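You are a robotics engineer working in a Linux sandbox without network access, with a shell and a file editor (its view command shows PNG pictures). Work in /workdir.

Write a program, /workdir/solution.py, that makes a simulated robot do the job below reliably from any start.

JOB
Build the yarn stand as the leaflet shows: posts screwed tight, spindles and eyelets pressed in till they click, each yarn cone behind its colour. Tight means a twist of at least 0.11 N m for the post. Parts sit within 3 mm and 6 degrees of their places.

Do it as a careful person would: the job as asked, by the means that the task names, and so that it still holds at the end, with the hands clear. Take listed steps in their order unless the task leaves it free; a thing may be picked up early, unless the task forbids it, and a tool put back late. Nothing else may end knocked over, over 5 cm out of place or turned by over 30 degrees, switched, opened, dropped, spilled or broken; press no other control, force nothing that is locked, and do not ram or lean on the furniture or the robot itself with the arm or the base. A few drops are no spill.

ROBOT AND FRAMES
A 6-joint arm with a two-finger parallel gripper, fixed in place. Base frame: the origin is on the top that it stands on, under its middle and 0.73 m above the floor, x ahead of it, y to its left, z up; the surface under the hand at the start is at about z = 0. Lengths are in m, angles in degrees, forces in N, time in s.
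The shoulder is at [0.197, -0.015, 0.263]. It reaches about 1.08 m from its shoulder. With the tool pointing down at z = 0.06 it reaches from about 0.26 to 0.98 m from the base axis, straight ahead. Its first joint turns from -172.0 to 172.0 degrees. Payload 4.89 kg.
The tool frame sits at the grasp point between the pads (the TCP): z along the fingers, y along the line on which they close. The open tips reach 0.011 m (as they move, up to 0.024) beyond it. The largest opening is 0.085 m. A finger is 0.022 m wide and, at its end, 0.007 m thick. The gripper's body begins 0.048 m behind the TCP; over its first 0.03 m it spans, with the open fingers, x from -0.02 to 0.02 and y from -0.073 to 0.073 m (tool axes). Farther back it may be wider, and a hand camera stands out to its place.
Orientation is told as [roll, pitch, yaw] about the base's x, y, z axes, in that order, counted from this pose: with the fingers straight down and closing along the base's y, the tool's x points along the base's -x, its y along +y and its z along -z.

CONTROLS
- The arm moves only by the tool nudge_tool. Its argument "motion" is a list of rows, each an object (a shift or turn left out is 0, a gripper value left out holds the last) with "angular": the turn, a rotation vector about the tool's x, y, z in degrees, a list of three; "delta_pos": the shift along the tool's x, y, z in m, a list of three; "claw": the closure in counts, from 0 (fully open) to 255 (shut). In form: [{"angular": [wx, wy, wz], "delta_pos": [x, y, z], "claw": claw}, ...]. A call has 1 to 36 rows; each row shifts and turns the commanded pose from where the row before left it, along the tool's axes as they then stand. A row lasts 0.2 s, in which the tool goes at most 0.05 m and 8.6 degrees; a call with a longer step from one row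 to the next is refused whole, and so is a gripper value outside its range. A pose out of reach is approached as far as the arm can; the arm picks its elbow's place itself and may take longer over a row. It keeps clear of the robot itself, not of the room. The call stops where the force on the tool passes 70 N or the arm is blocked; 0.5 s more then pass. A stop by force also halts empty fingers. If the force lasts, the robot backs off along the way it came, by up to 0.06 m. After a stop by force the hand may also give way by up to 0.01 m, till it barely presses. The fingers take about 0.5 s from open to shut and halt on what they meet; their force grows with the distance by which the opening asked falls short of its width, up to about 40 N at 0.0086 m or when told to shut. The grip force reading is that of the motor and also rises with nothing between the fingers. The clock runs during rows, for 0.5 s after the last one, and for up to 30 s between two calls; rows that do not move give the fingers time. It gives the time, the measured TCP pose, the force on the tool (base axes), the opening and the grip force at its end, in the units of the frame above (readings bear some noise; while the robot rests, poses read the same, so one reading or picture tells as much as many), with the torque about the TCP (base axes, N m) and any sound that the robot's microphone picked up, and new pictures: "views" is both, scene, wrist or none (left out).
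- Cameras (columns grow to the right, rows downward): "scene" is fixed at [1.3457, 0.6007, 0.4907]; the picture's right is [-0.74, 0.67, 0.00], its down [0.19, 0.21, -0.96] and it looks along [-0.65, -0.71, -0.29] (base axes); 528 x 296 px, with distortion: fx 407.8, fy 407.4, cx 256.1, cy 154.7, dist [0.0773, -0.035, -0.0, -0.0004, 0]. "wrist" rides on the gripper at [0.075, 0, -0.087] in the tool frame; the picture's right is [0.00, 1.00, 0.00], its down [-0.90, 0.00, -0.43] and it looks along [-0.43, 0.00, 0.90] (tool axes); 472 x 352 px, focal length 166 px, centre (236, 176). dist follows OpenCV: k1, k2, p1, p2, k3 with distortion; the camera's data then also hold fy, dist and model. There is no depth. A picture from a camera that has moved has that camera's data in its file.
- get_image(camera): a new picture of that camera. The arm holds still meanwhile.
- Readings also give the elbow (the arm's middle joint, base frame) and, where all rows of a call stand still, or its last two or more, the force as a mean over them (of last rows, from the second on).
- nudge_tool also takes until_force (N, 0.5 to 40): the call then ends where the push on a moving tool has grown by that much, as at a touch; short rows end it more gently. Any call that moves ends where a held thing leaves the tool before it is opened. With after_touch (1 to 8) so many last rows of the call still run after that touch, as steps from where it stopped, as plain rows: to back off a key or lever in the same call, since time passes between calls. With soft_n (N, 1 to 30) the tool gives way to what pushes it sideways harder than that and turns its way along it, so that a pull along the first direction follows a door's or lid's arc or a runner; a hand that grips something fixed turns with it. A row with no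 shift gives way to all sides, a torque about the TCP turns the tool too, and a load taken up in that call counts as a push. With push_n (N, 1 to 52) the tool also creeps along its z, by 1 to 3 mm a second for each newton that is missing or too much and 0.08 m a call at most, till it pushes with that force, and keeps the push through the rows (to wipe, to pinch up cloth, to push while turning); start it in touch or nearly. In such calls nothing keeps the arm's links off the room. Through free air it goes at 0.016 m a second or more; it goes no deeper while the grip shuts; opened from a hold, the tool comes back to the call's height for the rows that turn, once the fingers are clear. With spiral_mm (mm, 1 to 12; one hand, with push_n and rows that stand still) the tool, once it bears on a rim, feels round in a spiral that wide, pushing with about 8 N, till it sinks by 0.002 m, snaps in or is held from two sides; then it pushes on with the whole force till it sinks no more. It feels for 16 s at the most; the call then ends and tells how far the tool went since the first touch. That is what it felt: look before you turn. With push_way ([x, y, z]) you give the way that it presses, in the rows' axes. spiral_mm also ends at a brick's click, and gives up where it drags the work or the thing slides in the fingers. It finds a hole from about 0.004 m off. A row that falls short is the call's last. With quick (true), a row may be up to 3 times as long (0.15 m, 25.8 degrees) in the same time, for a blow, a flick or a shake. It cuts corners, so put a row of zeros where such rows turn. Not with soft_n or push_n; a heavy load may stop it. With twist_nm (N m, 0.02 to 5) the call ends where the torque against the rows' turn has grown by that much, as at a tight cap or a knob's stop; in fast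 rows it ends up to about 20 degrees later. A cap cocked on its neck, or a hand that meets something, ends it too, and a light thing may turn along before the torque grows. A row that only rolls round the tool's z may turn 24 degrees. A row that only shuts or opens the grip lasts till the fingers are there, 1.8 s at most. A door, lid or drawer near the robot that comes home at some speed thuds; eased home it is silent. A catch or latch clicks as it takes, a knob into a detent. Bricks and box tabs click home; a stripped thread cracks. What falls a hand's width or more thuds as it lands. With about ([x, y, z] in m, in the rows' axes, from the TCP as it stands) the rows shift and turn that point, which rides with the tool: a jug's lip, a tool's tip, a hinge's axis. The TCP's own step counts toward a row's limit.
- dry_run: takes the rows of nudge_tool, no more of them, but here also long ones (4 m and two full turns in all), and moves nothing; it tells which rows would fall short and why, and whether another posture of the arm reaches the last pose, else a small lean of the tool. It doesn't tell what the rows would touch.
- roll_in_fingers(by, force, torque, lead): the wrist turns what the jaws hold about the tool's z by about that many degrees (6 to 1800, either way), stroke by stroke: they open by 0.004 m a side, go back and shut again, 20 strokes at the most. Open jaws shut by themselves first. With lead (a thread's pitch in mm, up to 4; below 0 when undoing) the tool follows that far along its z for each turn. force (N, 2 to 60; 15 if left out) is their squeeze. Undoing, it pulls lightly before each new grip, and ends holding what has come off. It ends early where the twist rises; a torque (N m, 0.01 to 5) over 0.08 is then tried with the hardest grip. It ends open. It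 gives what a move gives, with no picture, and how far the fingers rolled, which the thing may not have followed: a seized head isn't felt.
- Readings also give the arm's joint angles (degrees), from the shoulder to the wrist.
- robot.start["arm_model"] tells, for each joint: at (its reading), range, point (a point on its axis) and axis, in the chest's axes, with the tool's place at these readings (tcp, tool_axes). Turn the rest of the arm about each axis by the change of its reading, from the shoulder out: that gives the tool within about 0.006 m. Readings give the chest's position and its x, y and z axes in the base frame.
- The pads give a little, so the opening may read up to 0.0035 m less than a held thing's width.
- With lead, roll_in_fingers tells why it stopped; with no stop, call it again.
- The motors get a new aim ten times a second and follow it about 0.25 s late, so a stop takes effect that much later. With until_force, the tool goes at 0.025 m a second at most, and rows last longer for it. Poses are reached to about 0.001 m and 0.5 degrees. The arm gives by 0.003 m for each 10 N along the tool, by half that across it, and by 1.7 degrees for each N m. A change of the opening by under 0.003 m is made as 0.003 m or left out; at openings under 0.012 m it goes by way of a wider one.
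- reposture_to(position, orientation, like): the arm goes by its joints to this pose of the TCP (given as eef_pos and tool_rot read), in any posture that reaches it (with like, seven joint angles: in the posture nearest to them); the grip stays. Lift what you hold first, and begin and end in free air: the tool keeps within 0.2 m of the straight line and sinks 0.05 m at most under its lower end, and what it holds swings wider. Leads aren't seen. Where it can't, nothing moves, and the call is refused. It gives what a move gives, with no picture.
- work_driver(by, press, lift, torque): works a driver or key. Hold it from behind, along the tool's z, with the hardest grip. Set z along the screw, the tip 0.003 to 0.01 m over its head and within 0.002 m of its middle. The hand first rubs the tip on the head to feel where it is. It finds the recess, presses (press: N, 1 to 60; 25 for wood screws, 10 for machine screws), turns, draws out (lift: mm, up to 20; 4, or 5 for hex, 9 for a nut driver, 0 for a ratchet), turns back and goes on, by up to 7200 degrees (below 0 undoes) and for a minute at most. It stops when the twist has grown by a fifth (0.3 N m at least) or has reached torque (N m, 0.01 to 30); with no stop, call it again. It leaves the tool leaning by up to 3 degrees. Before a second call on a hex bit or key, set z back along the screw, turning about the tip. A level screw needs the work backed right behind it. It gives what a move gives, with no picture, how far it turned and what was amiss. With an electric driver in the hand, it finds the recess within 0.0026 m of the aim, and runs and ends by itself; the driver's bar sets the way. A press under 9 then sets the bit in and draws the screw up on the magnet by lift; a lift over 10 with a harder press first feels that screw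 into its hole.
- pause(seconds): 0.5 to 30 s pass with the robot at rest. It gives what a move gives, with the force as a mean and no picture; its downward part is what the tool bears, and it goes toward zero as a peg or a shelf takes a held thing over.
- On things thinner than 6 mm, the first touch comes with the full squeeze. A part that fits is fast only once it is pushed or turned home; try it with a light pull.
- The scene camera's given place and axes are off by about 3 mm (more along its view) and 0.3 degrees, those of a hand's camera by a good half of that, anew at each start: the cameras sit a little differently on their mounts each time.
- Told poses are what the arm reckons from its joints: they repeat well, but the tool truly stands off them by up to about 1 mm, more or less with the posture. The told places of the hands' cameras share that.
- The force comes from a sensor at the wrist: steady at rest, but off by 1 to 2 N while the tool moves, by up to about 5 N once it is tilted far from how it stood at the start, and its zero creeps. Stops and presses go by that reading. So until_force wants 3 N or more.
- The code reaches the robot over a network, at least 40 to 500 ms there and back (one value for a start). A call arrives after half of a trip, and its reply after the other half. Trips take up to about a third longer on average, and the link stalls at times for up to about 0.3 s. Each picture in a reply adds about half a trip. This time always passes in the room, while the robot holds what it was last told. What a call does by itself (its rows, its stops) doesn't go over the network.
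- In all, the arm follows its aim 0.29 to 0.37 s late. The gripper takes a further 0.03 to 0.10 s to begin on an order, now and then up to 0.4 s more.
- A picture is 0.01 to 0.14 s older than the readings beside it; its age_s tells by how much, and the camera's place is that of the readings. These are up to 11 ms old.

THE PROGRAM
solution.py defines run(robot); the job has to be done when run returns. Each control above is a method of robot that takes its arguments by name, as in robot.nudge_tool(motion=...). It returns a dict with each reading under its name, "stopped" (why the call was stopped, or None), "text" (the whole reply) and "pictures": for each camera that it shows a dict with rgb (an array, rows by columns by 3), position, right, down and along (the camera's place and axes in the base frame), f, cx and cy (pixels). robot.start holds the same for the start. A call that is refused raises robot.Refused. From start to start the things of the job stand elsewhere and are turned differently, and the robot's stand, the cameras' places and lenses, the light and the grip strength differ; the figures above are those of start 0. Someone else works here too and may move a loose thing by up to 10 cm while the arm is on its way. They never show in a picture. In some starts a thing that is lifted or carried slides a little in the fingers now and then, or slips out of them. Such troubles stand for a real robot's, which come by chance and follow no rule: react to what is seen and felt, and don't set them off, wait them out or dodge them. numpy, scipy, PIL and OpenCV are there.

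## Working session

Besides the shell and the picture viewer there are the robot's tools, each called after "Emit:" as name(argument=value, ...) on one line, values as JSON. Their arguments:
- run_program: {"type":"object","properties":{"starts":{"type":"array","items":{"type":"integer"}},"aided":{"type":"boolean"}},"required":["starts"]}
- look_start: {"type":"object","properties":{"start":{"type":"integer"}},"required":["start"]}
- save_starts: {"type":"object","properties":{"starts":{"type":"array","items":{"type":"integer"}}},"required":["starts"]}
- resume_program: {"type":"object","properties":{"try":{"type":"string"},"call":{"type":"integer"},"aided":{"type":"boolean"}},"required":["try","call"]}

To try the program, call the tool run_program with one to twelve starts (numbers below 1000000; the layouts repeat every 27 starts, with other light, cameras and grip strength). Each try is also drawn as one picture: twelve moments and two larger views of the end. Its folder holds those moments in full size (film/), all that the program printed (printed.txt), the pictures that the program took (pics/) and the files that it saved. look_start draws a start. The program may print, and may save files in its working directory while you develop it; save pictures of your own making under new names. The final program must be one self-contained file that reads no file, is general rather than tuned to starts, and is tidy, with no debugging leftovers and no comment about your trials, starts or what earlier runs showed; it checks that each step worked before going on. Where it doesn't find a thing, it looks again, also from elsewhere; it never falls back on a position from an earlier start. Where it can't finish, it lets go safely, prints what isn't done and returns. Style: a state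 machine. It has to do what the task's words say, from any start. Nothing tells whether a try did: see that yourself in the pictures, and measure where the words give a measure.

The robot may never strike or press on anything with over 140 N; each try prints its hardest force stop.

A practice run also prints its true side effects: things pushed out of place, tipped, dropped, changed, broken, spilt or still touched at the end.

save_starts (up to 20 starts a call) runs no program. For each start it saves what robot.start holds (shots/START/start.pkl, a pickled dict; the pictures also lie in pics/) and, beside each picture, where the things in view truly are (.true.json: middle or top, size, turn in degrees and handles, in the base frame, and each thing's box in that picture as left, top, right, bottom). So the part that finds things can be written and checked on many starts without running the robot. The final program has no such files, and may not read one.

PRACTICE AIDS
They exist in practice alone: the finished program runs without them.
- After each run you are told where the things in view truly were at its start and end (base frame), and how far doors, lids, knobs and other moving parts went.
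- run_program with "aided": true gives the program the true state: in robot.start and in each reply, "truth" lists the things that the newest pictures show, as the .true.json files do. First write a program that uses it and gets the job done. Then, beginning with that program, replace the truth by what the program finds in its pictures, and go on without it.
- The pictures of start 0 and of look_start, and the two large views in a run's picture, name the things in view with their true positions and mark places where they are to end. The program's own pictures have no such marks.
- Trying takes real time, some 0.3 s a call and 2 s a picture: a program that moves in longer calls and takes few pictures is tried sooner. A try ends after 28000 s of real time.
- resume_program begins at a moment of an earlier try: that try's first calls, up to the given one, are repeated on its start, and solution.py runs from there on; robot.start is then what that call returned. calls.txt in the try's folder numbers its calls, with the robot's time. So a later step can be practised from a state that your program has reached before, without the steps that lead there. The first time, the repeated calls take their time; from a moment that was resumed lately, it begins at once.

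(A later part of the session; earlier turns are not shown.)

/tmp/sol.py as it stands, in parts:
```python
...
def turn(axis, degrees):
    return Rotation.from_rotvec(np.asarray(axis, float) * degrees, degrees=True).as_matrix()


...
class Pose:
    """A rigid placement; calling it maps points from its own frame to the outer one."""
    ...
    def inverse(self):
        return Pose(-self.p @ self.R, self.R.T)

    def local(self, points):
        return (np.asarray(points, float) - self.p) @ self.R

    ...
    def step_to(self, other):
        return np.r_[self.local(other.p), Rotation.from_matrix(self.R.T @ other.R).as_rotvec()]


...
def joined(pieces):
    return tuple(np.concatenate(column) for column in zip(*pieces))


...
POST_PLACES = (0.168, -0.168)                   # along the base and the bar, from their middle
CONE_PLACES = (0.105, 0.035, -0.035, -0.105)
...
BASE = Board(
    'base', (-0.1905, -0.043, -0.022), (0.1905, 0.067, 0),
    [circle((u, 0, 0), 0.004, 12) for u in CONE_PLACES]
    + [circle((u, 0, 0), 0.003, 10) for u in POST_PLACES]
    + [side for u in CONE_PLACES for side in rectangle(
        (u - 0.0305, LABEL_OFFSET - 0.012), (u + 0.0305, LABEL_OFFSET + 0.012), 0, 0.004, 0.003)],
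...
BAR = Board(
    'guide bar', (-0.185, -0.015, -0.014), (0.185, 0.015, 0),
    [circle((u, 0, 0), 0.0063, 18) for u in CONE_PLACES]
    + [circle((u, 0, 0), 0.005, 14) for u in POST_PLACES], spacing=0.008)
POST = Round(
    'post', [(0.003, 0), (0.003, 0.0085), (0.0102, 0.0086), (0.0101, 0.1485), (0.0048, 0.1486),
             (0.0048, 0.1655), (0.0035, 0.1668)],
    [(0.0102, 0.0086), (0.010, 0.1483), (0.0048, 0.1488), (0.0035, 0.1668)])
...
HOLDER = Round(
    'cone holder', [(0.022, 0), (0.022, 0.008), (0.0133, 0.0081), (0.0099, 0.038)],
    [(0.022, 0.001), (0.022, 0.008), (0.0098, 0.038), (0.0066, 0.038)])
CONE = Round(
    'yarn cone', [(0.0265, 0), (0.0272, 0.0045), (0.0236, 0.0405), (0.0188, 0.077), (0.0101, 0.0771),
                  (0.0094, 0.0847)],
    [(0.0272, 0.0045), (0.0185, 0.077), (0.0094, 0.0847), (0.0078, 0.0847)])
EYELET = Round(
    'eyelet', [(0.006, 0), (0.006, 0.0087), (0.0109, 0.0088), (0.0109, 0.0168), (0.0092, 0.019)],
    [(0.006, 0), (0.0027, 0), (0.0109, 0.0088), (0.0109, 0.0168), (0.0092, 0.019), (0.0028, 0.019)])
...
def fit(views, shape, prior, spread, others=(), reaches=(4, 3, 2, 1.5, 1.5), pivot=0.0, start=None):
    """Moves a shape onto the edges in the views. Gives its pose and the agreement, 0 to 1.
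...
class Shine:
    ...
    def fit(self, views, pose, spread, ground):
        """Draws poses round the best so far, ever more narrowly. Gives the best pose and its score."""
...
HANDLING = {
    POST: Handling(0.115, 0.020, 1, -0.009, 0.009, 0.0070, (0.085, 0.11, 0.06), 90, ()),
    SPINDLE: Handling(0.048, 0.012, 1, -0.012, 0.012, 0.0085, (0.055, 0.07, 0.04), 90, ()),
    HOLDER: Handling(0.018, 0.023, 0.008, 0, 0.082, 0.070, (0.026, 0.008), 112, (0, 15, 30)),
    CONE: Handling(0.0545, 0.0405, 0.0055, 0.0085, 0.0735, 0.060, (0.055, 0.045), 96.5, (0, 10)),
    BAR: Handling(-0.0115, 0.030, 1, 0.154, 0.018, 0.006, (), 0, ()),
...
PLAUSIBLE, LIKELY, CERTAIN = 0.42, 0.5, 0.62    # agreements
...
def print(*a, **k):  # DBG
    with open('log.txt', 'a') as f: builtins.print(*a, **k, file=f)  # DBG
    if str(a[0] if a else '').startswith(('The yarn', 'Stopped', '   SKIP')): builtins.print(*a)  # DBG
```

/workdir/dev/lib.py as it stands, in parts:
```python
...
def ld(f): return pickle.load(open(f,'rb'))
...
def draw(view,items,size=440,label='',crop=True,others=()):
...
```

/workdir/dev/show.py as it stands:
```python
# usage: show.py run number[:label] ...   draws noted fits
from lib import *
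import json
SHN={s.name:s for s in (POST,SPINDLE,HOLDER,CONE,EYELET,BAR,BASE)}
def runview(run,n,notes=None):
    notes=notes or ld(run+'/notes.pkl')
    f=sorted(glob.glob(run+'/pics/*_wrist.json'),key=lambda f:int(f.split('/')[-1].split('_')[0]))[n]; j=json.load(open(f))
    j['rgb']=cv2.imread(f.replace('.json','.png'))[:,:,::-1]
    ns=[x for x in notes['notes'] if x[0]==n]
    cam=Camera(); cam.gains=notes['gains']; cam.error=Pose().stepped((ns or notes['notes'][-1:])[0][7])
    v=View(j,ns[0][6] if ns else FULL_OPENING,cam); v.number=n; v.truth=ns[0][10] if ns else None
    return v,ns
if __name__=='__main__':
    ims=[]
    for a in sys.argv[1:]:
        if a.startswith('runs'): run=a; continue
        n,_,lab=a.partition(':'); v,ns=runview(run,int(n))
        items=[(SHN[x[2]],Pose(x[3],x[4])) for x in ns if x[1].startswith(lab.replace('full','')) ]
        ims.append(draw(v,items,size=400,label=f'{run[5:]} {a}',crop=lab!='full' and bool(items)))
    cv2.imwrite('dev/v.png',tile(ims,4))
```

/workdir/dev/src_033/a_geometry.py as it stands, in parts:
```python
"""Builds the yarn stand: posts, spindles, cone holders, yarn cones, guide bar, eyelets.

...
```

```bash
cd /workdir; cat dev/src/d_search.py; ls runs | tail -40
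```

```text
# ---------------------------------------------------------------- searching the pictures

def level_grid(centre, half, cell):
    steps = np.arange(-half, half, cell)
    x, y = np.meshgrid(centre[0] + steps, centre[1] + steps)
    return np.stack([x, y, np.zeros_like(x)], axis=-1)


def from_above(views, colour, grid, z):
    """A colour class as it lies on a level plane, averaged over the views, and where it is seen."""
    total = count = 0
    for view in views:
        pixels = view.project(grid + z * Z)
        seen = view.sample(view.free, pixels)
        total, count = total + seen * view.sample(view.colours[colour], pixels), count + seen
    return total / np.maximum(count, 1e-3), count > 0.5


def find_boards(views, shape, z, centre, half, taken=None):
    """Rough level poses at which a wooden board of this shape shows, the likeliest first."""
    cell = 0.004
    grid = level_grid(centre, half, cell)
    wood, seen = from_above(views, 'wood', grid, z)
    if taken is not None:
        wood *= BASE.distance(taken.local(grid + taken.p[2] * Z)) > 0.004
    wood = np.float32(np.where(seen, wood, 0.25))
    patch = level_grid((cell / 2, cell / 2), 55.5 * cell, cell) - [cell / 2, cell / 2, 0]
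    patch -= patch[55, 55]
    best, heading = np.full(wood.shape, -1.0), np.zeros(wood.shape)
    for yaw in np.arange(0, 360 if shape is BASE else 180, 2.0):
        local = patch @ turn(Z, yaw)
        off = shape.distance(local - Z * shape.height / 2)
        inside, around = off < 0, (off > 0.006) & (off < 0.024)
        labels = (np.abs(local[..., 1] - LABEL_OFFSET) < 0.011) & (np.abs(local[..., 0]) < 0.135)
        kernel = inside / inside.sum() - around / around.sum()
        if shape is BASE:
            kernel = kernel - 0.5 * labels / labels.sum()
        score = cv2.filter2D(wood, -1, np.float32(kernel), borderType=cv2.BORDER_CONSTANT)
        heading[score > best] = yaw
        best = np.maximum(best, score)
    return [Pose(grid[i] + z * Z, turn(Z, heading[i])) for i in summits(best, 0.35, 15, 3)]


def summits(score, least, apart, count):
    """Indices of the highest peaks of a score map."""
    score, found = score.copy(), []
    while len(found) < count and score.max() > least:
        i, j = np.unravel_index(np.argmax(score), score.shape)
        found.append((i, j))
        score[max(i - apart, 0):i + apart + 1, max(j - apart, 0):j + apart + 1] = least
    return found


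def best_of(hint, count=12000):
    """Indices of the places that are worth a closer look; one at the least."""
    return np.argsort(-hint)[:np.clip(np.sum(hint > 0.12), 1, count)]


def colour_share(views, colour, points):
    """How much the points (in the last but one axis) look like a colour class, over all views."""
    total = count = 0
    for view in views:
        pixels = view.project(points)
        seen = view.sample(view.free, pixels)
        total = total + (seen * view.sample(view.colours[colour], pixels)).sum(axis=-1)
        count = count + seen.sum(axis=-1)
    return total / np.maximum(count, 1)


def facing(view, places):
    """For each place, the rows x, y and z of a level frame whose x points towards the camera."""
    toward = unit((view.pose.p - places) * [1, 1, 0])
    return np.stack([toward, np.cross(Z, toward), np.tile(Z, (len(places), 1))], axis=1)


def outline_score(views, shape, places, rest=Pose()):
    """How well the views show the outline of a round shape at each place, posed so in the facing frame."""
    total, count = np.zeros(len(places)), np.zeros(len(places))
    for view in views:
        eye = view.pose.p - places
        rings = np.round(np.hypot(eye[:, 0], eye[:, 1]) / (0.15 * eye[0, 2]))
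        in_sight = view.sees(places + rest(shape.middle)[2] * Z) & (rings < 12)
        for ring in np.unique(rings[in_sight]):
            pick = np.flatnonzero(in_sight & (rings == ring))
            points, tangents = shape.edges(rest.local(eye[0, 2] * np.array([0.15 * ring + 0.001, 0, 1])))
            every, axes = len(points) // 40 + 1, facing(view, places[pick])
            strength, seen = view.edge_strength(places[pick, None] + rest(points[::every]) @ axes,
                                                tangents[::every] @ rest.R.T @ axes)
            total[pick] += strength.mean(axis=1)
            count[pick] += seen.mean(axis=1)
    return total / (count + 0.3)


def colour_hint(views, shape, feet):
    """How well the colours at and round these places suit a standing part of this shape."""
    return np.prod([ramp(colour_share(views, colour, feet[:, None] + points), zero, one)
                    for colour, points, zero, one in CUES[shape]], axis=0)


def find_standing(views, shape, centre, half, others):
    """Poses at which parts of this shape stand, each with its agreement, the likeliest first."""
    cell = 0.002 if shape.radius < 0.015 else 0.003
    grid = level_grid(centre, half, cell) + FOOT_HEIGHT[shape] * Z
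    feet = grid.reshape(-1, 3)
    hint, score = colour_hint(views, shape, feet), np.zeros(len(feet))
    likely = best_of(hint)
    score[likely] = np.sqrt(hint[likely]) * outline_score(views, shape, feet[likely])
    peaks = summits(score.reshape(grid.shape[:2]), 0.12, int(max(0.006, 0.6 * shape.radius) / cell), 20)
    poses = [fit_resting(views, shape, Pose(grid[i]), others)[0] for i in peaks]
    return distinct(shape, [(pose, proof(views, shape, pose, others)) for pose in poses])


def distinct(shape, found):
    """The poses, each with its agreement, that are not crowded out by a likelier one."""
    kept = []
    for pose, quality in sorted(found, key=lambda f: -f[1]):
        if all(shape.distance(other.local(pose(shape.middle))) > 0.7 * shape.radius for other, _ in kept):
            kept.append((pose, quality))
    return kept


def fit_resting(views, shape, pose, others=()):
    """Fits a loose part. The bar and the holders may lie aslant on the edge of the mat."""
    if shape not in ASLANT:
        return fit(views, shape, pose, (0.003, 0.003, 0.0003, 0, 0, 0), others, (4, 3, 2, 1.5))
    spread, pivot, starts = ASLANT[shape]
    best = fit(views, shape, pose, spread, others, pivot=pivot)
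    for start in starts:
        if 0.25 < best[1] < 0.75:
            best = max(best, fit(views, shape, pose, spread, others, pivot=pivot, start=start),
                       key=lambda f: f[1])
    if angle(best[0].axis, Z) < 10:
        level = Pose(best[0].p, swing(best[0].axis, Z) @ best[0].R)
        level = fit(views, shape, level, spread[:3] + (0, 0, spread[5]), others, (2, 1.5, 1.5))
        if level[1] > best[1] - 0.04:
            return level
    return best


def fit_in_hand(view, shape, grip, pinch):
    """Fits a held part as it was held, as having slid down, and as having swung in the fingers.

    Gives its pose in the tool's frame, the agreement, and whether it has moved.
    """
    prior, yaw = view.tool @ grip, 0.4 * (shape is BAR)
    fits = [(0, fit([view], shape, prior, (0.0004, 0.0003, 0.0004, 0.15, 0.4, yaw), (), (3, 2, 1.5, 1.5), pinch))]
    for doubt, spread, pitches, depths in ((0.05, 0.4, (0,), (0, -0.004, -0.008, 0.004)),
                                           (0.10, 12, (0, 5, -5, 12, -12, 24, -24), (-0.001,))):
        fits += [(doubt, fit([view], shape, prior, (0.0004, 0.0003, 0.005, 0.15, spread, yaw), (),
                             (5, 3, 2, 1.5, 1.5), pinch, (0, 0, z, 0, pitch, 0)))
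                 for z in depths for pitch in pitches if fits[0][1][1] + doubt < 0.85]
    doubt, (pose, quality) = max(fits, key=lambda f: f[1][1] - f[0])
    print('   in hand', ' '.join('%.2f' % max([f[1][1] for f in fits if f[0] == d], default=0) for d in (0, 0.05, 0.1)), doubt)  # DBG
    return view.tool.inverse() @ pose, quality, doubt > 0


def fit_on_seat(views, shape, seat, entry, others):
    """Fits a part on the axis of its seat, at any height up to where it enters."""
    spread = (0.0008, 0.0008, 0.003, 1, 1, 0.3)
    best = fit(views, shape, seat, spread, others)
    for height in np.arange(0.004, entry, 0.005) if best[1] < 0.6 else ():
        higher = fit(views, shape, seat.shifted(height * Z), spread, others)
        if higher[1] > best[1] + 0.1:
            best = higher
    return best


# For each such shape: the spread of its fit, the pivot, and other steps to start from.
ASLANT = {
    BAR: ((0.01, 0.004, 0.004, 8, 2, 2), -0.007,
          [(0, 0, 0, 18, 0, 0), (0, 0, 0, -18, 0, 0), (0.012, 0, 0, 0, 0, 0), (-0.012, 0, 0, 0, 0, 0)]),
    HOLDER: ((0.004, 0.004, 0.004, 8, 8, 0), 0.012,
             [(0, 0, 0, *turn(Z, heading) @ (17 * X)) for heading in range(0, 360, 60)]),
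}
FOOT_HEIGHT = {POST: 0.0114, SPINDLE: 0.010, HOLDER: 0.004, CONE: 0.0084, EYELET: 0.0102}

# For each shape: a colour, points from its foot, and the shares of it that count as no and as yes.
CUES = {
    POST: [('tan', np.outer([0.03, 0.08, 0.13], Z), 0.4, 0.8)],
    SPINDLE: [('tan', circle(0.01 * Z, 0.010, 4)[0], 0.2, 0.5),
              ('tan', np.outer([0.03, 0.06, 0.09], Z), 0.9, 0.5)],
    HOLDER: [('green', np.outer([0.005, 0.02], Z), 0.3, 0.7)],
    CONE: [('tan', circle(0.085 * Z, 0.009, 4)[0], 0.02, 0.25)],
    EYELET: [('tan', circle(0.01 * Z, 0.015, 4)[0], 0.05, 0.3),
             ('white', circle(0.019 * Z, 0.007, 4)[0], 0.3, 0.7)],
}
021_start4
021_start5
021_start9
022_start13
023_start13
024_start13
025_start1
025_start13
025_start3
025_start9
026_start13
027_start13
028_start13
029_start13
030_start30
030_start31
030_start32
030_start35
030_start36
030_start39
030_start40
030_start44
030_start45
030_start46
030_start51
030_start53
031_start31
032_start31
033_start55
033_start56
033_start57
033_start58
033_start60
033_start61
033_start62
033_start64
033_start67
033_start71
033_start79
033_start85
```

```bash
cd /workdir; cat > dev/t_b1.py <<'E'
from show import *
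ims=[]
for run,ns_ in (('runs/033_start61',(97,98,99,106)),('runs/033_start62',(99,100,101,122))):
    for n in ns_:
        v,ns=runview(run,n)
        items=[(SHN[x[2]],Pose(x[3],x[4])) for x in ns if x[1] in('base',)]
        ims.append(draw(v,items,size=480,label=f'{run[5:]} {n}',crop=False))
cv2.imwrite('dev/v.png',tile(ims,4))
E
cd dev && python t_b1.py 2>&1 | tail -3; cd ..; python dev/t_b1.py; ls runs/033_start61
```

```text
    def ld(f): return pickle.load(open(f,'rb'))
                                  ~~~~^^^^^^^^
FileNotFoundError: [Errno 2] No such file or directory: 'runs/033_start61/notes.pkl'
calls.txt
film
film.png
log.txt
notes.pkl
pics
printed.txt
solution.py
```

View /workdir/dev/v.png

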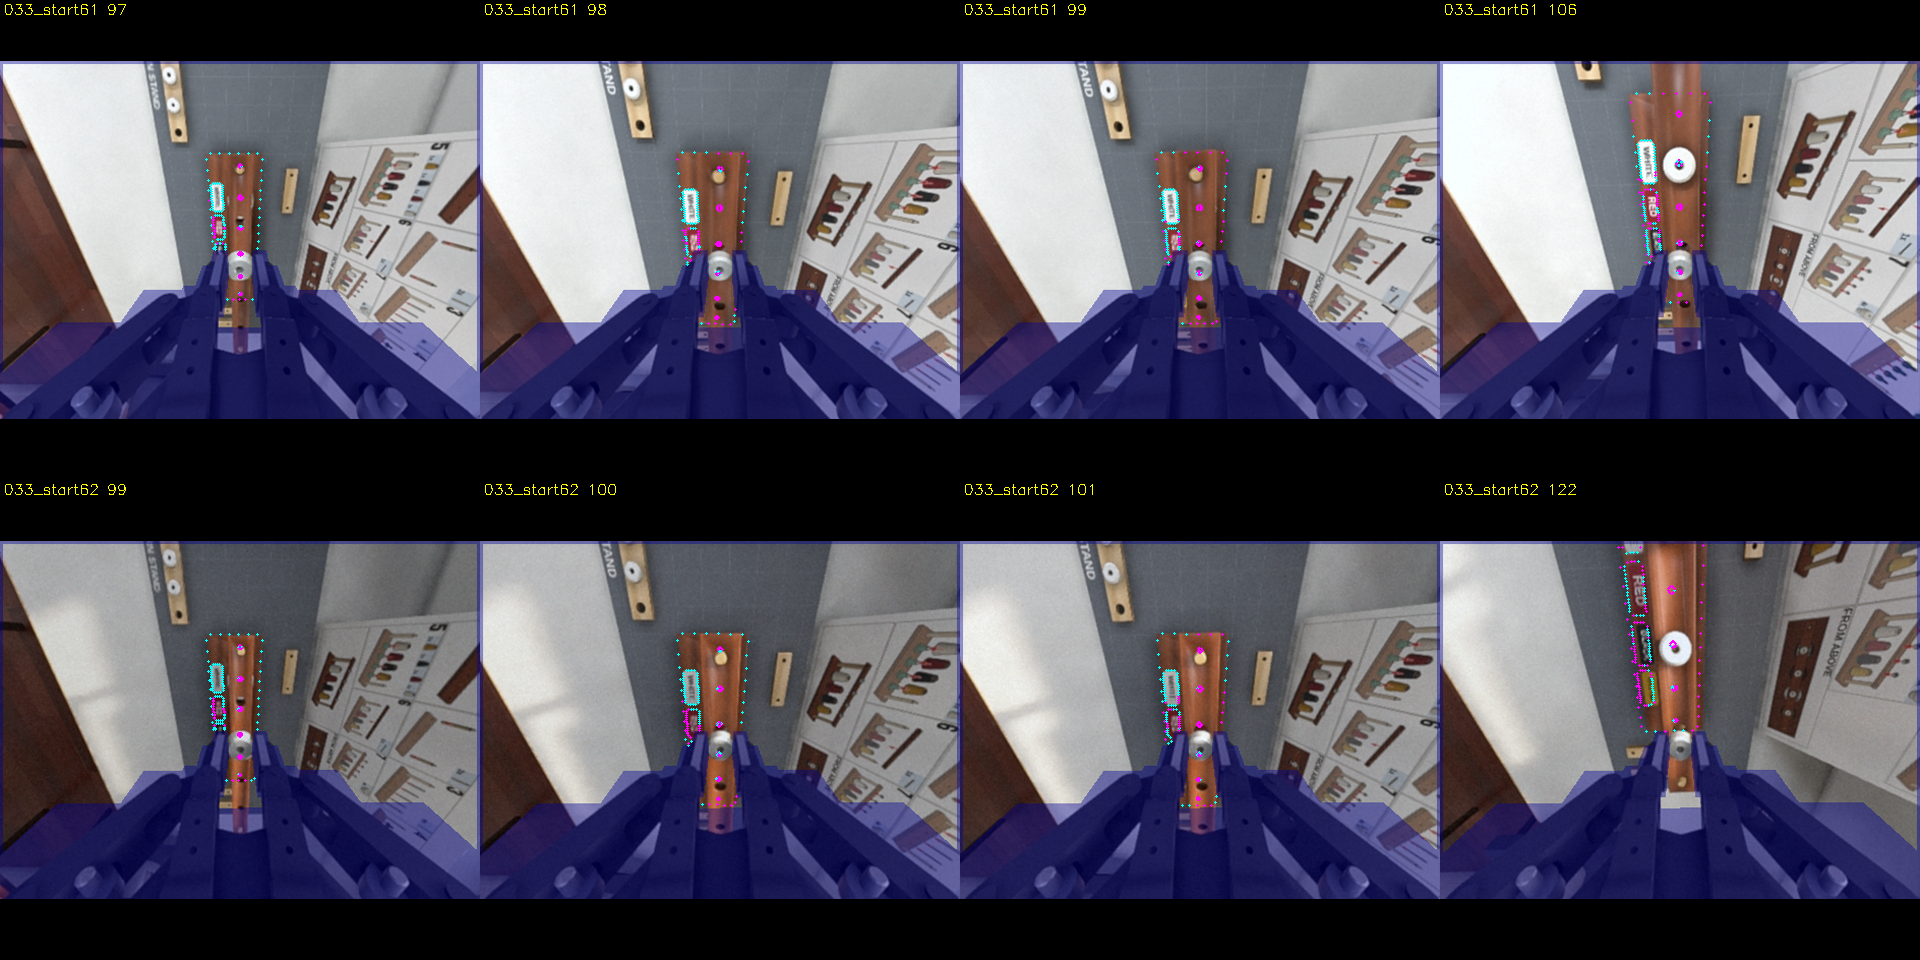

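```bash
cd /workdir; cat > dev/t_b2.py <<'E'
# replay of the base fits at the eyelet stage
from show import *
class Assembly:
    def __init__(self, members): self.members=members
    def edges(self, eye):
        pieces=[]
        for shape,pose in self.members:
            p,t=shape.edges(pose.local(eye)); pieces.append((pose(p),t@pose.R.T))
        return joined(pieces)
def yaw(p): return np.degrees(np.arctan2(p.R[1,0],p.R[0,0]))
def built(n_eye):
    L=[(POST,u) for u in POST_PLACES]+[(s,u) for s in (HOLDER,CONE) for u in CONE_PLACES]+[(BAR,0)]+[(EYELET,u) for u in CONE_PLACES[:n_eye]]
    return [(s,Pose((u,0,HANDLING[s].seat))) for s,u in L]
for run in sys.argv[1:]:
    notes=ld(run+'/notes.pkl'); N=notes['notes']
    k=[i for i,x in enumerate(N) if x[1]=='check' and x[2]=='guide bar']
    if not k: continue
    bs=[Pose(x[3],x[4]) for x in N[:k[-1]] if x[1]=='base' and x[5]>0.62][-12:]
    ref=Pose(np.median([b.p for b in bs],axis=0),turn(Z,np.median([yaw(b) for b in bs])))
    base=bs[-1]; ne=0; barrel=Pose((0,0,HANDLING[BAR].seat)); out=[]
    for x in N[k[-1]:]:
        if x[1]=='check' and x[2]=='eyelet' and x[5]>0.36: ne+=1
        if x[1]!='base': continue
        if len(out)>15: break
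        v,_=runview(run,x[0],notes)
        B=[(s,barrel if s is BAR else p) for s,p in built(min(ne,4))]
        A=Assembly([(BASE,Pose())]+[(s,p) for s,p in B if s in (BAR,EYELET)])
        others=[(s,base@p) for s,p in B]
        t=fit([v],A,base,(0.0007,0.0007,0,0,0,0.15),others,(2,1.5,1.5))
        w=fit([v],A,base,(0.003,0.003,0,0,0,1),others)
        pose,q=w if w[1]>t[1]+0.1 else t
        if q>0.5: base=pose
        bp,bq=fit([v],BAR,base@barrel,(0.001,0.001,0.0003,0.2,0.1,0.3),[(s,base@p) for s,p in B if s is not BAR])
        if bq>PLAUSIBLE: barrel=base.inverse()@bp
        d=ref.step_to(base); o=ref.step_to(Pose(x[3],x[4])); dw=ref.step_to(w[0]); db=(ref@Pose((0,0,HANDLING[BAR].seat))).step_to(bp)
        out.append('#%d old %.2f (%.1f %.1f %.2f) | tight %.2f wide %.2f (%.1f %.1f %.2f) -> (%.1f %.1f %.2f) | bar %.2f (%.1f %.1f %.2f)'%(x[0],x[5],*o[:2]*1e3,o[5]*57.3,t[1],w[1],*dw[:2]*1e3,dw[5]*57.3,*d[:2]*1e3,d[5]*57.3,bq,*db[:2]*1e3,db[5]*57.3))
    print(run); print('\n'.join(out))
E
python dev/t_b2.py runs/033_start61 runs/033_start62 runs/033_start55 runs/033_start58
```

```text
runs/033_start61
#97 old 0.74 (-0.1 -0.2 -0.01) | tight 0.62 wide 0.61 (0.1 -0.6 0.03) -> (-0.1 -0.5 -0.02) | bar 0.53 (0.7 -0.8 -0.01)
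#98 old 0.65 (-1.6 3.6 -1.68) | tight 0.68 wide 0.68 (-0.6 -0.4 0.13) -> (-0.5 -0.3 0.06) | bar 0.57 (0.1 -0.5 0.12)
#99 old 0.64 (-2.2 4.6 -2.25) | tight 0.75 wide 0.74 (-0.5 -0.4 0.14) -> (-0.5 -0.3 0.09) | bar 0.65 (0.1 -0.5 0.13)
#100 old 0.59 (-2.2 5.2 -2.53) | tight 0.75 wide 0.75 (-0.3 -0.3 0.08) -> (-0.3 -0.3 0.09) | bar 0.66 (0.3 -0.3 0.07)
#101 old 0.61 (-2.4 4.9 -2.43) | tight 0.75 wide 0.75 (-0.5 -0.5 0.10) -> (-0.5 -0.5 0.09) | bar 0.67 (0.0 -0.4 0.07)
#102 old 0.57 (-1.6 4.6 -2.19) | tight 0.72 wide 0.72 (-0.1 -0.0 -0.09) -> (-0.1 -0.1 -0.02) | bar 0.55 (0.4 -0.3 0.00)
#105 old 0.64 (-1.9 4.3 -2.23) | tight 0.69 wide 0.69 (-0.0 -0.6 -0.00) -> (-0.0 -0.5 -0.01) | bar 0.68 (-0.6 -0.8 0.04)
#106 old 0.56 (-2.2 4.5 -2.16) | tight 0.71 wide 0.72 (-0.1 -0.1 0.02) -> (-0.1 -0.1 0.02) | bar 0.69 (-0.5 -0.3 0.07)
#107 old 0.56 (-2.2 4.4 -2.11) | tight 0.70 wide 0.70 (-0.0 -0.2 0.02) -> (-0.0 -0.2 0.02) | bar 0.69 (-0.5 -0.4 0.07)
#108 old 0.56 (-1.8 4.1 -2.11) | tight 0.70 wide 0.70 (0.3 -0.3 -0.01) -> (0.3 -0.3 -0.00) | bar 0.67 (-0.2 -0.6 0.04)
#109 old 0.56 (-1.8 4.1 -2.11) | tight 0.70 wide 0.69 (0.4 -0.4 -0.03) -> (0.4 -0.4 -0.02) | bar 0.67 (-0.1 -0.6 0.02)
#110 old 0.56 (-1.9 4.2 -2.12) | tight 0.71 wide 0.72 (0.3 -0.4 0.03) -> (0.3 -0.4 0.02) | bar 0.66 (-0.1 -0.7 0.07)
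#111 old 0.57 (-1.8 4.1 -2.11) | tight 0.70 wide 0.70 (0.4 -0.4 0.01) -> (0.4 -0.4 0.01) | bar 0.66 (-0.1 -0.6 0.06)
#112 old 0.57 (-1.7 4.1 -2.11) | tight 0.68 wide 0.68 (0.4 -0.4 -0.01) -> (0.4 -0.4 -0.00) | bar 0.65 (-0.1 -0.7 0.04)
#113 old 0.57 (-2.0 4.2 -2.19) | tight 0.68 wide 0.69 (0.4 -0.4 -0.02) -> (0.4 -0.4 -0.01) | bar 0.67 (-0.1 -0.7 0.01)
#114 old 0.55 (-1.8 4.3 -2.11) | tight 0.66 wide 0.67 (0.3 0.3 -0.04) -> (0.3 0.3 -0.02) | bar 0.67 (-0.2 0.2 -0.03)
runs/033_start62
#99 old 0.73 (-1.1 -0.0 -0.05) | tight 0.70 wide 0.71 (-0.1 -1.0 0.21) -> (-0.2 -0.8 0.07) | bar 0.70 (0.0 -1.1 0.16)
#100 old 0.64 (-1.4 1.6 -0.72) | tight 0.77 wide 0.77 (-0.6 -0.2 0.03) -> (-0.6 -0.3 0.07) | bar 0.74 (-0.4 -0.8 0.17)
#101 old 0.65 (-2.2 3.8 -1.70) | tight 0.77 wide 0.78 (-0.6 -0.6 0.12) -> (-0.7 -0.5 0.10) | bar 0.74 (-0.4 -1.1 0.23)
#102 old 0.62 (-2.5 4.3 -2.12) | tight 0.77 wide 0.77 (-0.4 -0.2 -0.03) -> (-0.5 -0.3 0.01) | bar 0.68 (-0.1 -1.1 0.24)
#105 old 0.63 (-2.4 4.7 -2.19) | tight 0.72 wide 0.72 (-0.1 0.0 -0.10) -> (-0.1 -0.0 -0.08) | bar 0.70 (-0.1 -0.7 0.12)
#106 old 0.55 (-2.8 4.1 -2.08) | tight 0.68 wide 0.68 (-0.1 -0.2 0.05) -> (-0.1 -0.1 0.01) | bar 0.75 (-0.7 -0.8 0.21)
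#107 old 0.58 (-2.9 4.3 -2.10) | tight 0.69 wide 0.70 (-0.0 -0.2 0.01) -> (-0.0 -0.2 -0.00) | bar 0.75 (-0.7 -0.8 0.20)
#108 old 0.58 (-2.2 4.5 -2.16) | tight 0.68 wide 0.68 (0.5 -0.1 0.02) -> (0.5 -0.1 0.02) | bar 0.72 (-0.2 -0.7 0.18)
#109 old 0.61 (-2.7 4.5 -2.20) | tight 0.68 wide 0.68 (0.2 -0.4 0.07) -> (0.2 -0.3 0.04) | bar 0.73 (-0.4 -0.9 0.20)
#110 old 0.59 (-2.5 4.7 -2.29) | tight 0.72 wide 0.72 (-0.2 -0.4 -0.07) -> (-0.2 -0.5 -0.04) | bar 0.77 (-0.9 -1.0 0.06)
#111 old 0.60 (-2.6 4.7 -2.14) | tight 0.74 wide 0.73 (-0.4 -0.3 -0.00) -> (-0.3 -0.3 -0.01) | bar 0.77 (-0.9 -0.9 0.11)
#112 old 0.57 (-2.2 4.4 -2.08) | tight 0.72 wide 0.71 (0.0 -0.3 -0.06) -> (-0.0 -0.3 -0.05) | bar 0.76 (-0.6 -1.0 0.07)
#113 old 0.63 (-2.5 4.4 -2.21) | tight 0.73 wide 0.73 (-0.6 -0.4 -0.04) -> (-0.5 -0.4 -0.05) | bar 0.68 (-1.2 -1.1 0.12)
#116 old 0.56 (-2.0 4.2 -2.12) | tight 0.70 wide 0.70 (-0.3 -0.6 -0.12) -> (-0.3 -0.6 -0.10) | bar 0.68 (-0.7 -1.3 -0.03)
#117 old 0.47 (-2.3 4.1 -2.21) | tight 0.72 wide 0.72 (-0.5 -0.3 -0.11) -> (-0.4 -0.3 -0.10) | bar 0.72 (-0.8 -1.0 -0.08)
#118 old 0.51 (-2.0 4.1 -2.19) | tight 0.71 wide 0.71 (-0.3 -0.7 -0.02) -> (-0.3 -0.7 -0.04) | bar 0.71 (-0.7 -1.5 0.03)
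runs/033_start55
#97 old 0.78 (-1.4 0.1 -0.00) | tight 0.75 wide 0.75 (-0.0 -0.2 0.02) -> (-0.0 -0.2 0.02) | bar 0.70 (-0.1 -0.5 0.06)
#98 old 0.81 (-1.9 -0.1 -0.01) | tight 0.79 wide 0.79 (-0.3 -0.0 0.05) -> (-0.3 -0.0 0.05) | bar 0.73 (-0.4 -0.4 0.12)
#99 old 0.82 (-1.6 0.0 0.03) | tight 0.76 wide 0.77 (-0.2 -0.2 -0.11) -> (-0.2 -0.3 -0.05) | bar 0.70 (-0.4 -0.9 0.03)
#102 old 0.79 (-0.0 -0.2 0.02) | tight 0.65 wide 0.65 (0.1 -0.6 -0.03) -> (0.0 -0.6 -0.03) | bar 0.78 (-0.2 -1.3 0.05)
#103 old 0.81 (0.8 0.0 0.00) | tight 0.81 wide 0.81 (0.1 -0.2 -0.13) -> (0.1 -0.2 -0.10) | bar 0.71 (-0.0 -0.9 0.01)
#104 old 0.81 (0.3 0.1 0.04) | tight 0.82 wide 0.82 (0.0 -0.1 -0.11) -> (0.0 -0.1 -0.10) | bar 0.74 (-0.3 -0.9 0.05)
#105 old 0.85 (-0.1 -0.2 0.03) | tight 0.80 wide 0.80 (0.2 -0.4 -0.12) -> (0.1 -0.4 -0.12) | bar 0.69 (-0.2 -1.3 0.03)
#108 old 0.81 (0.5 -0.2 -0.04) | tight 0.68 wide 0.67 (0.4 -0.5 -0.16) -> (0.4 -0.5 -0.15) | bar 0.78 (0.1 -1.2 0.07)
#109 old 0.86 (0.2 -0.3 0.02) | tight 0.83 wide 0.83 (-0.1 -0.6 -0.23) -> (-0.1 -0.6 -0.21) | bar 0.74 (-0.3 -1.3 0.00)
#110 old 0.84 (0.3 -0.2 -0.00) | tight 0.82 wide 0.83 (-0.4 -0.6 -0.18) -> (-0.4 -0.6 -0.19) | bar 0.71 (-0.7 -1.3 0.04)
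#111 old 0.85 (0.5 -0.0 0.01) | tight 0.82 wide 0.82 (-0.1 -0.4 -0.22) -> (-0.1 -0.4 -0.21) | bar 0.71 (-0.6 -1.0 0.02)
#112 old 0.86 (0.3 -0.0 0.03) | tight 0.82 wide 0.82 (-0.1 -0.4 -0.20) -> (-0.1 -0.4 -0.19) | bar 0.70 (-0.4 -1.1 0.03)
#113 old 0.86 (0.3 -0.1 0.01) | tight 0.84 wide 0.84 (-0.3 -0.4 -0.20) -> (-0.3 -0.4 -0.20) | bar 0.74 (-0.7 -1.1 0.00)
#114 old 0.87 (0.6 -0.2 -0.02) | tight 0.84 wide 0.84 (0.1 -0.3 -0.28) -> (0.1 -0.3 -0.26) | bar 0.73 (-0.4 -1.0 -0.14)
#117 old 0.87 (0.3 -0.4 -0.07) | tight 0.74 wide 0.74 (0.6 -0.6 -0.24) -> (0.6 -0.6 -0.24) | bar 0.80 (0.3 -1.1 -0.05)
#118 old 0.87 (0.5 -0.2 -0.09) | tight 0.84 wide 0.84 (0.1 -0.5 -0.33) -> (0.2 -0.5 -0.30) | bar 0.69 (0.0 -1.0 -0.13)
runs/033_start58
#97 old 0.83 (-1.8 0.2 0.05) | tight 0.81 wide 0.81 (-0.5 0.1 0.09) -> (-0.5 0.1 0.07) | bar 0.74 (-0.2 -0.4 0.12)
#98 old 0.85 (-1.5 0.2 0.03) | tight 0.80 wide 0.81 (-0.2 0.2 0.01) -> (-0.3 0.1 0.05) | bar 0.72 (0.0 -0.4 0.09)
#99 old 0.81 (-1.9 -0.1 0.07) | tight 0.79 wide 0.79 (-0.6 -0.1 0.01) -> (-0.5 -0.1 0.01) | bar 0.69 (-0.2 -0.7 0.05)
#102 old 0.85 (-0.4 0.3 0.01) | tight 0.75 wide 0.75 (-0.6 0.2 0.04) -> (-0.6 0.2 0.03) | bar 0.81 (-0.3 -0.4 0.10)
#103 old 0.87 (-1.3 -0.0 -0.00) | tight 0.85 wide 0.85 (-0.4 -0.1 -0.03) -> (-0.4 -0.1 -0.02) | bar 0.76 (-0.4 -0.7 0.03)
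#104 old 0.87 (-1.5 0.2 0.01) | tight 0.86 wide 0.86 (-0.7 0.1 -0.05) -> (-0.7 0.1 -0.04) | bar 0.79 (-0.6 -0.7 -0.02)
#105 old 0.91 (-0.9 0.3 0.03) | tight 0.85 wide 0.85 (-0.4 0.1 -0.02) -> (-0.4 0.1 -0.03) | bar 0.73 (-0.3 -0.7 -0.03)
#109 old 0.61 (-0.4 -1.6 0.28) | tight 0.81 wide 0.81 (-0.0 -0.8 0.03) -> (-0.0 -0.8 0.01) | bar 0.85 (0.1 -1.3 0.06)
#110 old 0.67 (-0.0 0.0 0.09) | tight 0.79 wide 0.79 (0.0 -0.4 -0.05) -> (0.0 -0.4 -0.04) | bar 0.86 (0.1 -0.8 0.03)
#111 old 0.69 (-0.0 -0.1 0.07) | tight 0.78 wide 0.78 (0.4 -0.6 -0.02) -> (0.4 -0.6 -0.02) | bar 0.82 (0.3 -0.9 0.06)
#122 old 0.90 (-0.0 -0.6 -0.12) | tight 0.84 wide 0.83 (0.4 -0.9 -0.10) -> (0.4 -0.9 -0.08) | bar 0.75 (0.4 -1.4 -0.07)
#123 old 0.89 (0.5 -0.7 0.01) | tight 0.83 wide 0.83 (0.7 -1.0 -0.02) -> (0.7 -1.0 -0.02) | bar 0.70 (0.5 -1.7 -0.06)
#124 old 0.90 (0.4 -0.9 -0.10) | tight 0.85 wide 0.85 (0.8 -1.1 -0.00) -> (0.8 -1.1 -0.00) | bar 0.74 (0.7 -1.9 -0.06)
```

```bash
cd /workdir; cat > dev/t_b3.py <<'E'
from show import *
def yaw(p): return np.degrees(np.arctan2(p.R[1,0],p.R[0,0]))
for run in sorted(glob.glob('runs/03[03]_*'))+sorted(glob.glob('runs/020_*')):
    try: N=ld(run+'/notes.pkl')['notes']
    except Exception: continue
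    k=[i for i,x in enumerate(N) if x[1]=='check' and x[2]=='guide bar']
    k=k[-1] if k else len(N)
    out=[]
    bs=[Pose(x[3],x[4]) for x in N[:k] if x[1]=='base' and x[5]>0.62]
    if not bs: continue
    ref=Pose(np.median([b.p for b in bs],axis=0),turn(Z,np.median([yaw(b) for b in bs])))
    for part in (N[:k],N[k:]):
        D=np.array([ref.step_to(Pose(x[3],x[4])) for x in part if x[1]=='base' and x[5]>0.62]+[np.zeros(6)])
        Q=[x[5] for x in part if x[1]=='base']+[1]
        out.append('max %.1f %.1f %.2f qmin %.2f n<.62 %d/%d'%(*np.abs(D[:,:2]).max(0)*1e3,np.abs(D[:,5]).max()*57.3,min(Q),sum(q<0.62 for q in Q),len(Q)-1))
    print(run[5:],' | '.join(out))
E
python dev/t_b3.py
```

```text
030_start30 max 1.3 1.6 0.54 qmin 0.73 n<.62 0/49 | max 1.0 0.6 0.06 qmin 0.83 n<.62 0/22
030_start31 max 1.5 0.6 0.28 qmin 0.69 n<.62 0/50 | max 2.0 1.6 0.28 qmin 0.68 n<.62 0/17
030_start32 max 1.3 0.7 0.20 qmin 0.61 n<.62 1/50 | max 1.8 0.5 0.16 qmin 0.69 n<.62 0/13
030_start35 max 1.5 1.3 0.30 qmin 0.65 n<.62 0/49 | max 1.0 0.2 0.10 qmin 0.77 n<.62 0/19
030_start36 max 1.3 1.1 0.21 qmin 0.72 n<.62 0/49 | max 1.3 0.5 0.17 qmin 0.82 n<.62 0/12
030_start39 max 1.6 1.3 0.39 qmin 0.69 n<.62 0/49 | max 1.7 0.4 0.05 qmin 0.76 n<.62 0/13
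030_start40 max 1.4 0.9 0.17 qmin 0.67 n<.62 0/49 | max 2.0 0.6 0.05 qmin 0.72 n<.62 0/28
030_start44 max 1.4 1.5 0.33 qmin 0.53 n<.62 2/59 | max 1.7 0.9 0.19 qmin 0.59 n<.62 1/19
030_start45 max 1.6 0.7 0.14 qmin 0.57 n<.62 1/49 | max 1.4 0.6 0.09 qmin 0.75 n<.62 0/13
030_start46 max 1.4 1.3 0.25 qmin 0.67 n<.62 0/49 | max 1.5 0.5 0.06 qmin 0.81 n<.62 0/18
030_start51 max 1.6 1.4 0.31 qmin 0.67 n<.62 0/49 | max 1.4 0.5 0.15 qmin 0.74 n<.62 0/16
030_start53 max 1.6 0.9 0.18 qmin 0.71 n<.62 0/49 | max 1.5 0.5 0.15 qmin 0.79 n<.62 0/13
033_start55 max 1.6 1.8 0.20 qmin 0.67 n<.62 0/49 | max 1.5 0.6 0.09 qmin 0.78 n<.62 0/18
033_start56 max 1.5 0.6 0.12 qmin 0.75 n<.62 0/49 | max 1.6 0.7 0.09 qmin 0.81 n<.62 0/13
033_start57 max 1.5 1.3 0.24 qmin 0.65 n<.62 0/49 | max 1.3 0.8 0.15 qmin 0.71 n<.62 0/14
033_start58 max 1.7 0.7 0.18 qmin 0.70 n<.62 0/49 | max 1.6 1.1 0.12 qmin 0.61 n<.62 1/13
033_start60 max 1.3 1.5 0.50 qmin 0.79 n<.62 0/49 | max 1.6 0.4 0.15 qmin 0.81 n<.62 0/13
033_start61 max 1.5 2.0 0.64 qmin 0.66 n<.62 0/49 | max 2.2 4.5 2.25 qmin 0.25 n<.62 194/198
033_start62 max 1.4 1.0 0.29 qmin 0.63 n<.62 0/50 | max 9.7 4.5 2.20 qmin 0.41 n<.62 349/368
033_start64 max 1.6 0.6 0.17 qmin 0.62 n<.62 1/49 | max 1.6 0.8 0.19 qmin 0.75 n<.62 0/13
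033_start67 max 1.6 2.0 0.31 qmin 0.51 n<.62 3/54 | max 1.3 1.0 0.24 qmin 0.63 n<.62 0/23
033_start71 max 1.3 0.6 0.26 qmin 0.61 n<.62 1/49 | max 1.1 0.5 0.09 qmin 0.71 n<.62 0/14
033_start79 max 1.6 2.4 0.53 qmin 0.63 n<.62 0/49 | max 1.4 0.8 0.08 qmin 0.75 n<.62 0/19
033_start85 max 1.7 1.0 0.34 qmin 0.53 n<.62 1/46 | max 0.0 0.0 0.00 qmin 1.00 n<.62 0/0
```

```bash
cd /workdir; sed -n '/FIND white yarn cone/,$p' runs/033_start85/log.txt | cut -c1-190 | head -150
```

```text
 661.9 FIND white yarn cone at +105 mm from the middle of the base
   grasp value 0.0148 tilt 14 op 0.060 roll -26 span 0.803
   route 3+2 rows of 18, room 0.030 ends 0.012
   grasp value 0.0148 tilt 14 op 0.060 roll -26 span 0.803
   route 3+2 rows of 18, room 0.030 ends 0.012
   route 3+2 rows of 18, room 0.030 ends 0.012
   #76 refit yarn cone q 0.63 [ 1.47 -0.97 -0.05  0.    0.    0.  ]  
 668.4 TAKE 
   #77 refit yarn cone q 0.73 [-0.08  0.28 -0.23  0.    0.    0.  ]  
   grasp miss [ 0.59 -0.47  1.3 ]
   gripped 0.0421 of 0.0405 30.6 [-1.07  1.1   2.33] [-0.14 -0.11  0.  ]
 677.3 CARRY 
   placing value 0.0236
   route 6+2 rows of 16, room 0.028 ends 0.012
   route 6+2 rows of 16, room 0.028 ends 0.012
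   in hand 0.62 0.67 0.67 0
   #78 hand yarn cone q 0.62 [-0.12 -0.26 -0.64 -0.05 -0.17  0.  ]  
   #78 base base q 0.80 [-1.46  0.16  0.    0.   -0.   -0.08]  
 682.5 INSERT 
   in hand 0.62 0.68 0.68 0.05
   #79 hand yarn cone q 0.68 [ 0.2  -0.22 -1.45 -0.06 -0.08 -0.  ]  
   #79 base base q 0.81 [-0.39 -0.26  0.    0.   -0.    0.01]  
   line up [0.29 0.16]   line up [0.29 0.16]   line up [-0.71 -0.14]
   probe [0. 0.] height 53.0 miss [-1.35  0.58] [-0.6  0.7 -0.3]
 691.6 LOWER 
   lowered height 0.9 [-0.3  0.7  0.8] [-0.13 -0.1   0.  ]
 696.2 CHECK 
   #80 base base q 0.81 [ 0.35 -0.08  0.    0.   -0.    0.04]  
   #80 check yarn cone q 0.76 [ 0.52 -0.13  0.67 -0.12 -0.26  0.  ]  
 699.0 NEXT_STEP 
 699.0 FIND red yarn cone at +35 mm from the middle of the base
   grasp value 0.0216 tilt 0 op 0.060 roll 20 span 0.781
   route 1+2 rows of 13, room 0.029 ends 0.012
   grasp value 0.0216 tilt 0 op 0.060 roll 20 span 0.781
   route 1+2 rows of 13, room 0.029 ends 0.012
   route 1+2 rows of 13, room 0.029 ends 0.012
   #81 refit yarn cone q 0.81 [ 1.2  -0.35 -0.2   0.    0.    0.  ]  
 704.0 TAKE 
   #82 refit yarn cone q 0.80 [-0.06  0.03 -0.29  0.    0.    0.  ]  
   grasp miss [ 0.45 -0.42  1.07]
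   gripped 0.0416 of 0.0405 30.4 [-0.85  0.64  2.59] [-0.07 -0.04 -0.01]
 712.1 CARRY 
   placing value 0.0237
   route 6+1 rows of 16, room 0.028 ends 0.012
   route 6+1 rows of 16, room 0.028 ends 0.012
   in hand 0.81 0.00 0.00 0
   #83 hand yarn cone q 0.81 [ 0.81 -0.09  0.08  0.01 -0.41  0.  ]  
   #83 base base q 0.80 [ 1.3   0.09 -0.    0.    0.   -0.05]  
 717.0 INSERT 
   in hand 0.73 0.74 0.74 0
   #84 hand yarn cone q 0.73 [ 0.82  0.02  0.11  0.07 -0.43 -0.  ]  
   #84 base base q 0.82 [ 0.39  0.21 -0.   -0.    0.   -0.03]  
   line up [-1.08 -0.68]   line up [ 0.12 -0.08]   line up [-0.  -0.2]
   probe [0. 0.] height 53.9 miss [ 0.2 -0.2] [-0.2  0.1  0.2]
 726.0 LOWER 
   lowered height 0.2 [-0.1  0.2  0.7] [-0.05 -0.03  0.01]
 730.5 CHECK 
   #85 base base q 0.84 [-1.46 -0.39 -0.   -0.   -0.   -0.01]  
   #85 check yarn cone q 0.85 [ 0.86  0.15 -0.22 -0.03 -0.47 -0.  ]  
 733.3 NEXT_STEP 
 733.3 FIND black yarn cone at -35 mm from the middle of the base
   grasp value 0.0226 tilt 0 op 0.060 roll -16 span 0.779
   route 1+2 rows of 11, room 0.028 ends 0.012
   grasp value 0.0226 tilt 0 op 0.060 roll -16 span 0.779
   route 1+2 rows of 11, room 0.028 ends 0.012
   route 1+2 rows of 11, room 0.028 ends 0.012
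   #86 refit yarn cone q 0.78 [ 1.27 -0.33 -0.25  0.    0.    0.  ]  
 738.0 TAKE 
   #87 refit yarn cone q 0.84 [ 0.25  0.11 -0.33  0.    0.    0.  ]  
   grasp miss [-0.17  0.05  0.77]
   gripped 0.0412 of 0.0405 23.0 [-0.36  0.35  0.53] [-0.01 -0.02  0.  ]
 746.9 CARRY 
   placing value 0.0228
   route 6+1 rows of 18, room 0.032 ends 0.012
   route 6+1 rows of 18, room 0.032 ends 0.012
   in hand 0.80 0.00 0.00 0
   #88 hand yarn cone q 0.80 [ 0.74 -0.11 -0.04  0.01 -0.36 -0.  ]  
   #88 base base q 0.80 [ 1.39  0.05  0.   -0.    0.   -0.03]  
 752.4 INSERT 
   in hand 0.81 0.00 0.00 0
   #89 hand yarn cone q 0.81 [ 0.78 -0.11  0.03  0.01 -0.4   0.  ]  
   #89 base base q 0.84 [-0.13  0.17  0.    0.    0.   -0.02]  
   line up [ 0.47 -0.64]   line up [0.17 0.26]   line up [-0.73 -0.44]
   probe [0. 0.] height 53.2 miss [-0.43 -0.14] [-0.4 -0.1 -0.1]
 761.2 LOWER 
   lowered height -0.1 [-0.1 -0.2  1.1] [ 0.   -0.03  0.01]
 765.9 CHECK 
   #90 base base q 0.88 [ 0.32 -0.21  0.    0.   -0.    0.06]  
   #90 check yarn cone q 0.84 [-0.53  0.69 -0.69 -0.01 -0.71  0.  ]  
 768.7 NEXT_STEP 
 768.7 FIND yellow yarn cone at -105 mm from the middle of the base
   grasp value 0.0151 tilt 14 op 0.060 roll 11 span 0.806
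   route 1+2 rows of 14, room 0.028 ends 0.012
   grasp value 0.0151 tilt 14 op 0.060 roll 11 span 0.806
   route 1+2 rows of 14, room 0.028 ends 0.012
   route 1+2 rows of 14, room 0.028 ends 0.012
   #91 refit yarn cone q 0.72 [ 1.09 -0.62 -0.19  0.    0.    0.  ]  
 774.2 TAKE 
   #92 refit yarn cone q 0.75 [ 0.4   0.23 -0.22  0.    0.    0.  ]  
   grasp miss [-1.12  0.16 -0.41]
   gripped 0.0423 of 0.0405 38.4 [-0.01  1.35 -0.72] [-0.2  -0.03 -0.02]
 782.9 CARRY 
   placing value 0.0212
   route 6+2 rows of 37, room 0.032 ends 0.012
   route 6+2 rows of 37, room 0.032 ends 0.012
   ! 785.8 thud stopped in row 7: the held thing left the tool; the commanded pose is now the measured one
   TROUBLE the yarn cone slipped out of the fingers
 785.8 RETRY 
 785.8 FIND yellow yarn cone at -105 mm from the middle of the base
   route 1+1 rows of 13, room 0.040 ends 0.012
   route 1+1 rows of 17, room 0.040 ends 0.012
   route 1+1 rows of 6, room 0.040 ends 0.012
   route 1+1 rows of 6, room 0.040 ends 0.012
   route 1+1 rows of 7, room 0.040 ends 0.012
   route 1+1 rows of 5, room 0.040 ends 0.012
   found yarn cone 0.70(0.770 -0.641) 0.25(0.723 -0.454) 0.24(0.460 -0.346) 0.23(0.524 -0.223) 0.22(0.536 -0.445) 0.22(0.398 -0.212)
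   grasp value 0.0179 tilt 14 op 0.060 roll 159 span 0.788
   route 1+2 rows of 18, room 0.040 ends 0.012
   grasp value 0.0179 tilt 14 op 0.060 roll 159 span 0.788
   route 1+2 rows of 18, room 0.040 ends 0.012
   route 1+2 rows of 18, room 0.040 ends 0.012
   #99 refit yarn cone q 0.69 [0.48 0.61 0.04 0.   0.   0.  ]  
 815.8 TAKE 
   #100 refit yarn cone q 0.81 [-0.27  0.45 -0.18  0.    0.    0.  ]  
   grasp miss [-0.38  0.41  0.4 ]
   gripped 0.0421 of 0.0405 30.6 [-0.59  1.4  -0.02] [-0.15 -0.08 -0.02]
 823.9 CARRY 
   placing value 0.0203
   route 6+2 rows of 34, room 0.032 ends 0.012
   route 6+2 rows of 34, room 0.032 ends 0.012
   in hand 0.81 0.00 0.00 0
   #101 hand yarn cone q 0.81 [-0.16  0.04 -0.16  0.02 -0.23  0.  ]  
   #101 base base q 0.86 [-0.06 -0.37  0.   -0.   -0.   -0.13]  
 832.8 INSERT 
   in hand 0.78 0.78 0.00 0
   #102 hand yarn cone q 0.78 [-0.13  0.05 -0.16  0.03 -0.25 -0.  ]  
   #102 base base q 0.87 [-0.07 -0.55 -0.    0.   -0.   -0.08]  
   line up [-0.05 -0.36]   line up [-0.25 -0.16]   line up [0.45 0.34]
   probe [0. 0.] height 52.0 miss [0.35 1.14] [-0.7 -0.4  0.5]
 841.9 LOWER 
   lowered height -0.3 [-0.5 -1.   1.4] [ 0.11 -0.07 -0.01]
 846.4 CHECK 
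   #103 base base q 0.87 [ 0.25  0.56 -0.   -0.    0.    0.02]  
   #103 check yarn cone q 0.76 [ 0.7  -1.3   2.43  0.11 -0.34  0.  ]  
   route 1+2 rows of 11, room 0.040 ends 0.012
   #104 base base q 0.80 [-0.03 -0.18  0.   -0.    0.    0.11]  
   #104 check yarn cone q 0.69 [-0.17 -1.15  0.58  0.03 -0.06 -0.  ]  
 853.3 NEXT_STEP 
   route 2+2 rows of 10, room 0.037 ends 0.012
 857.3 CHECK 
```

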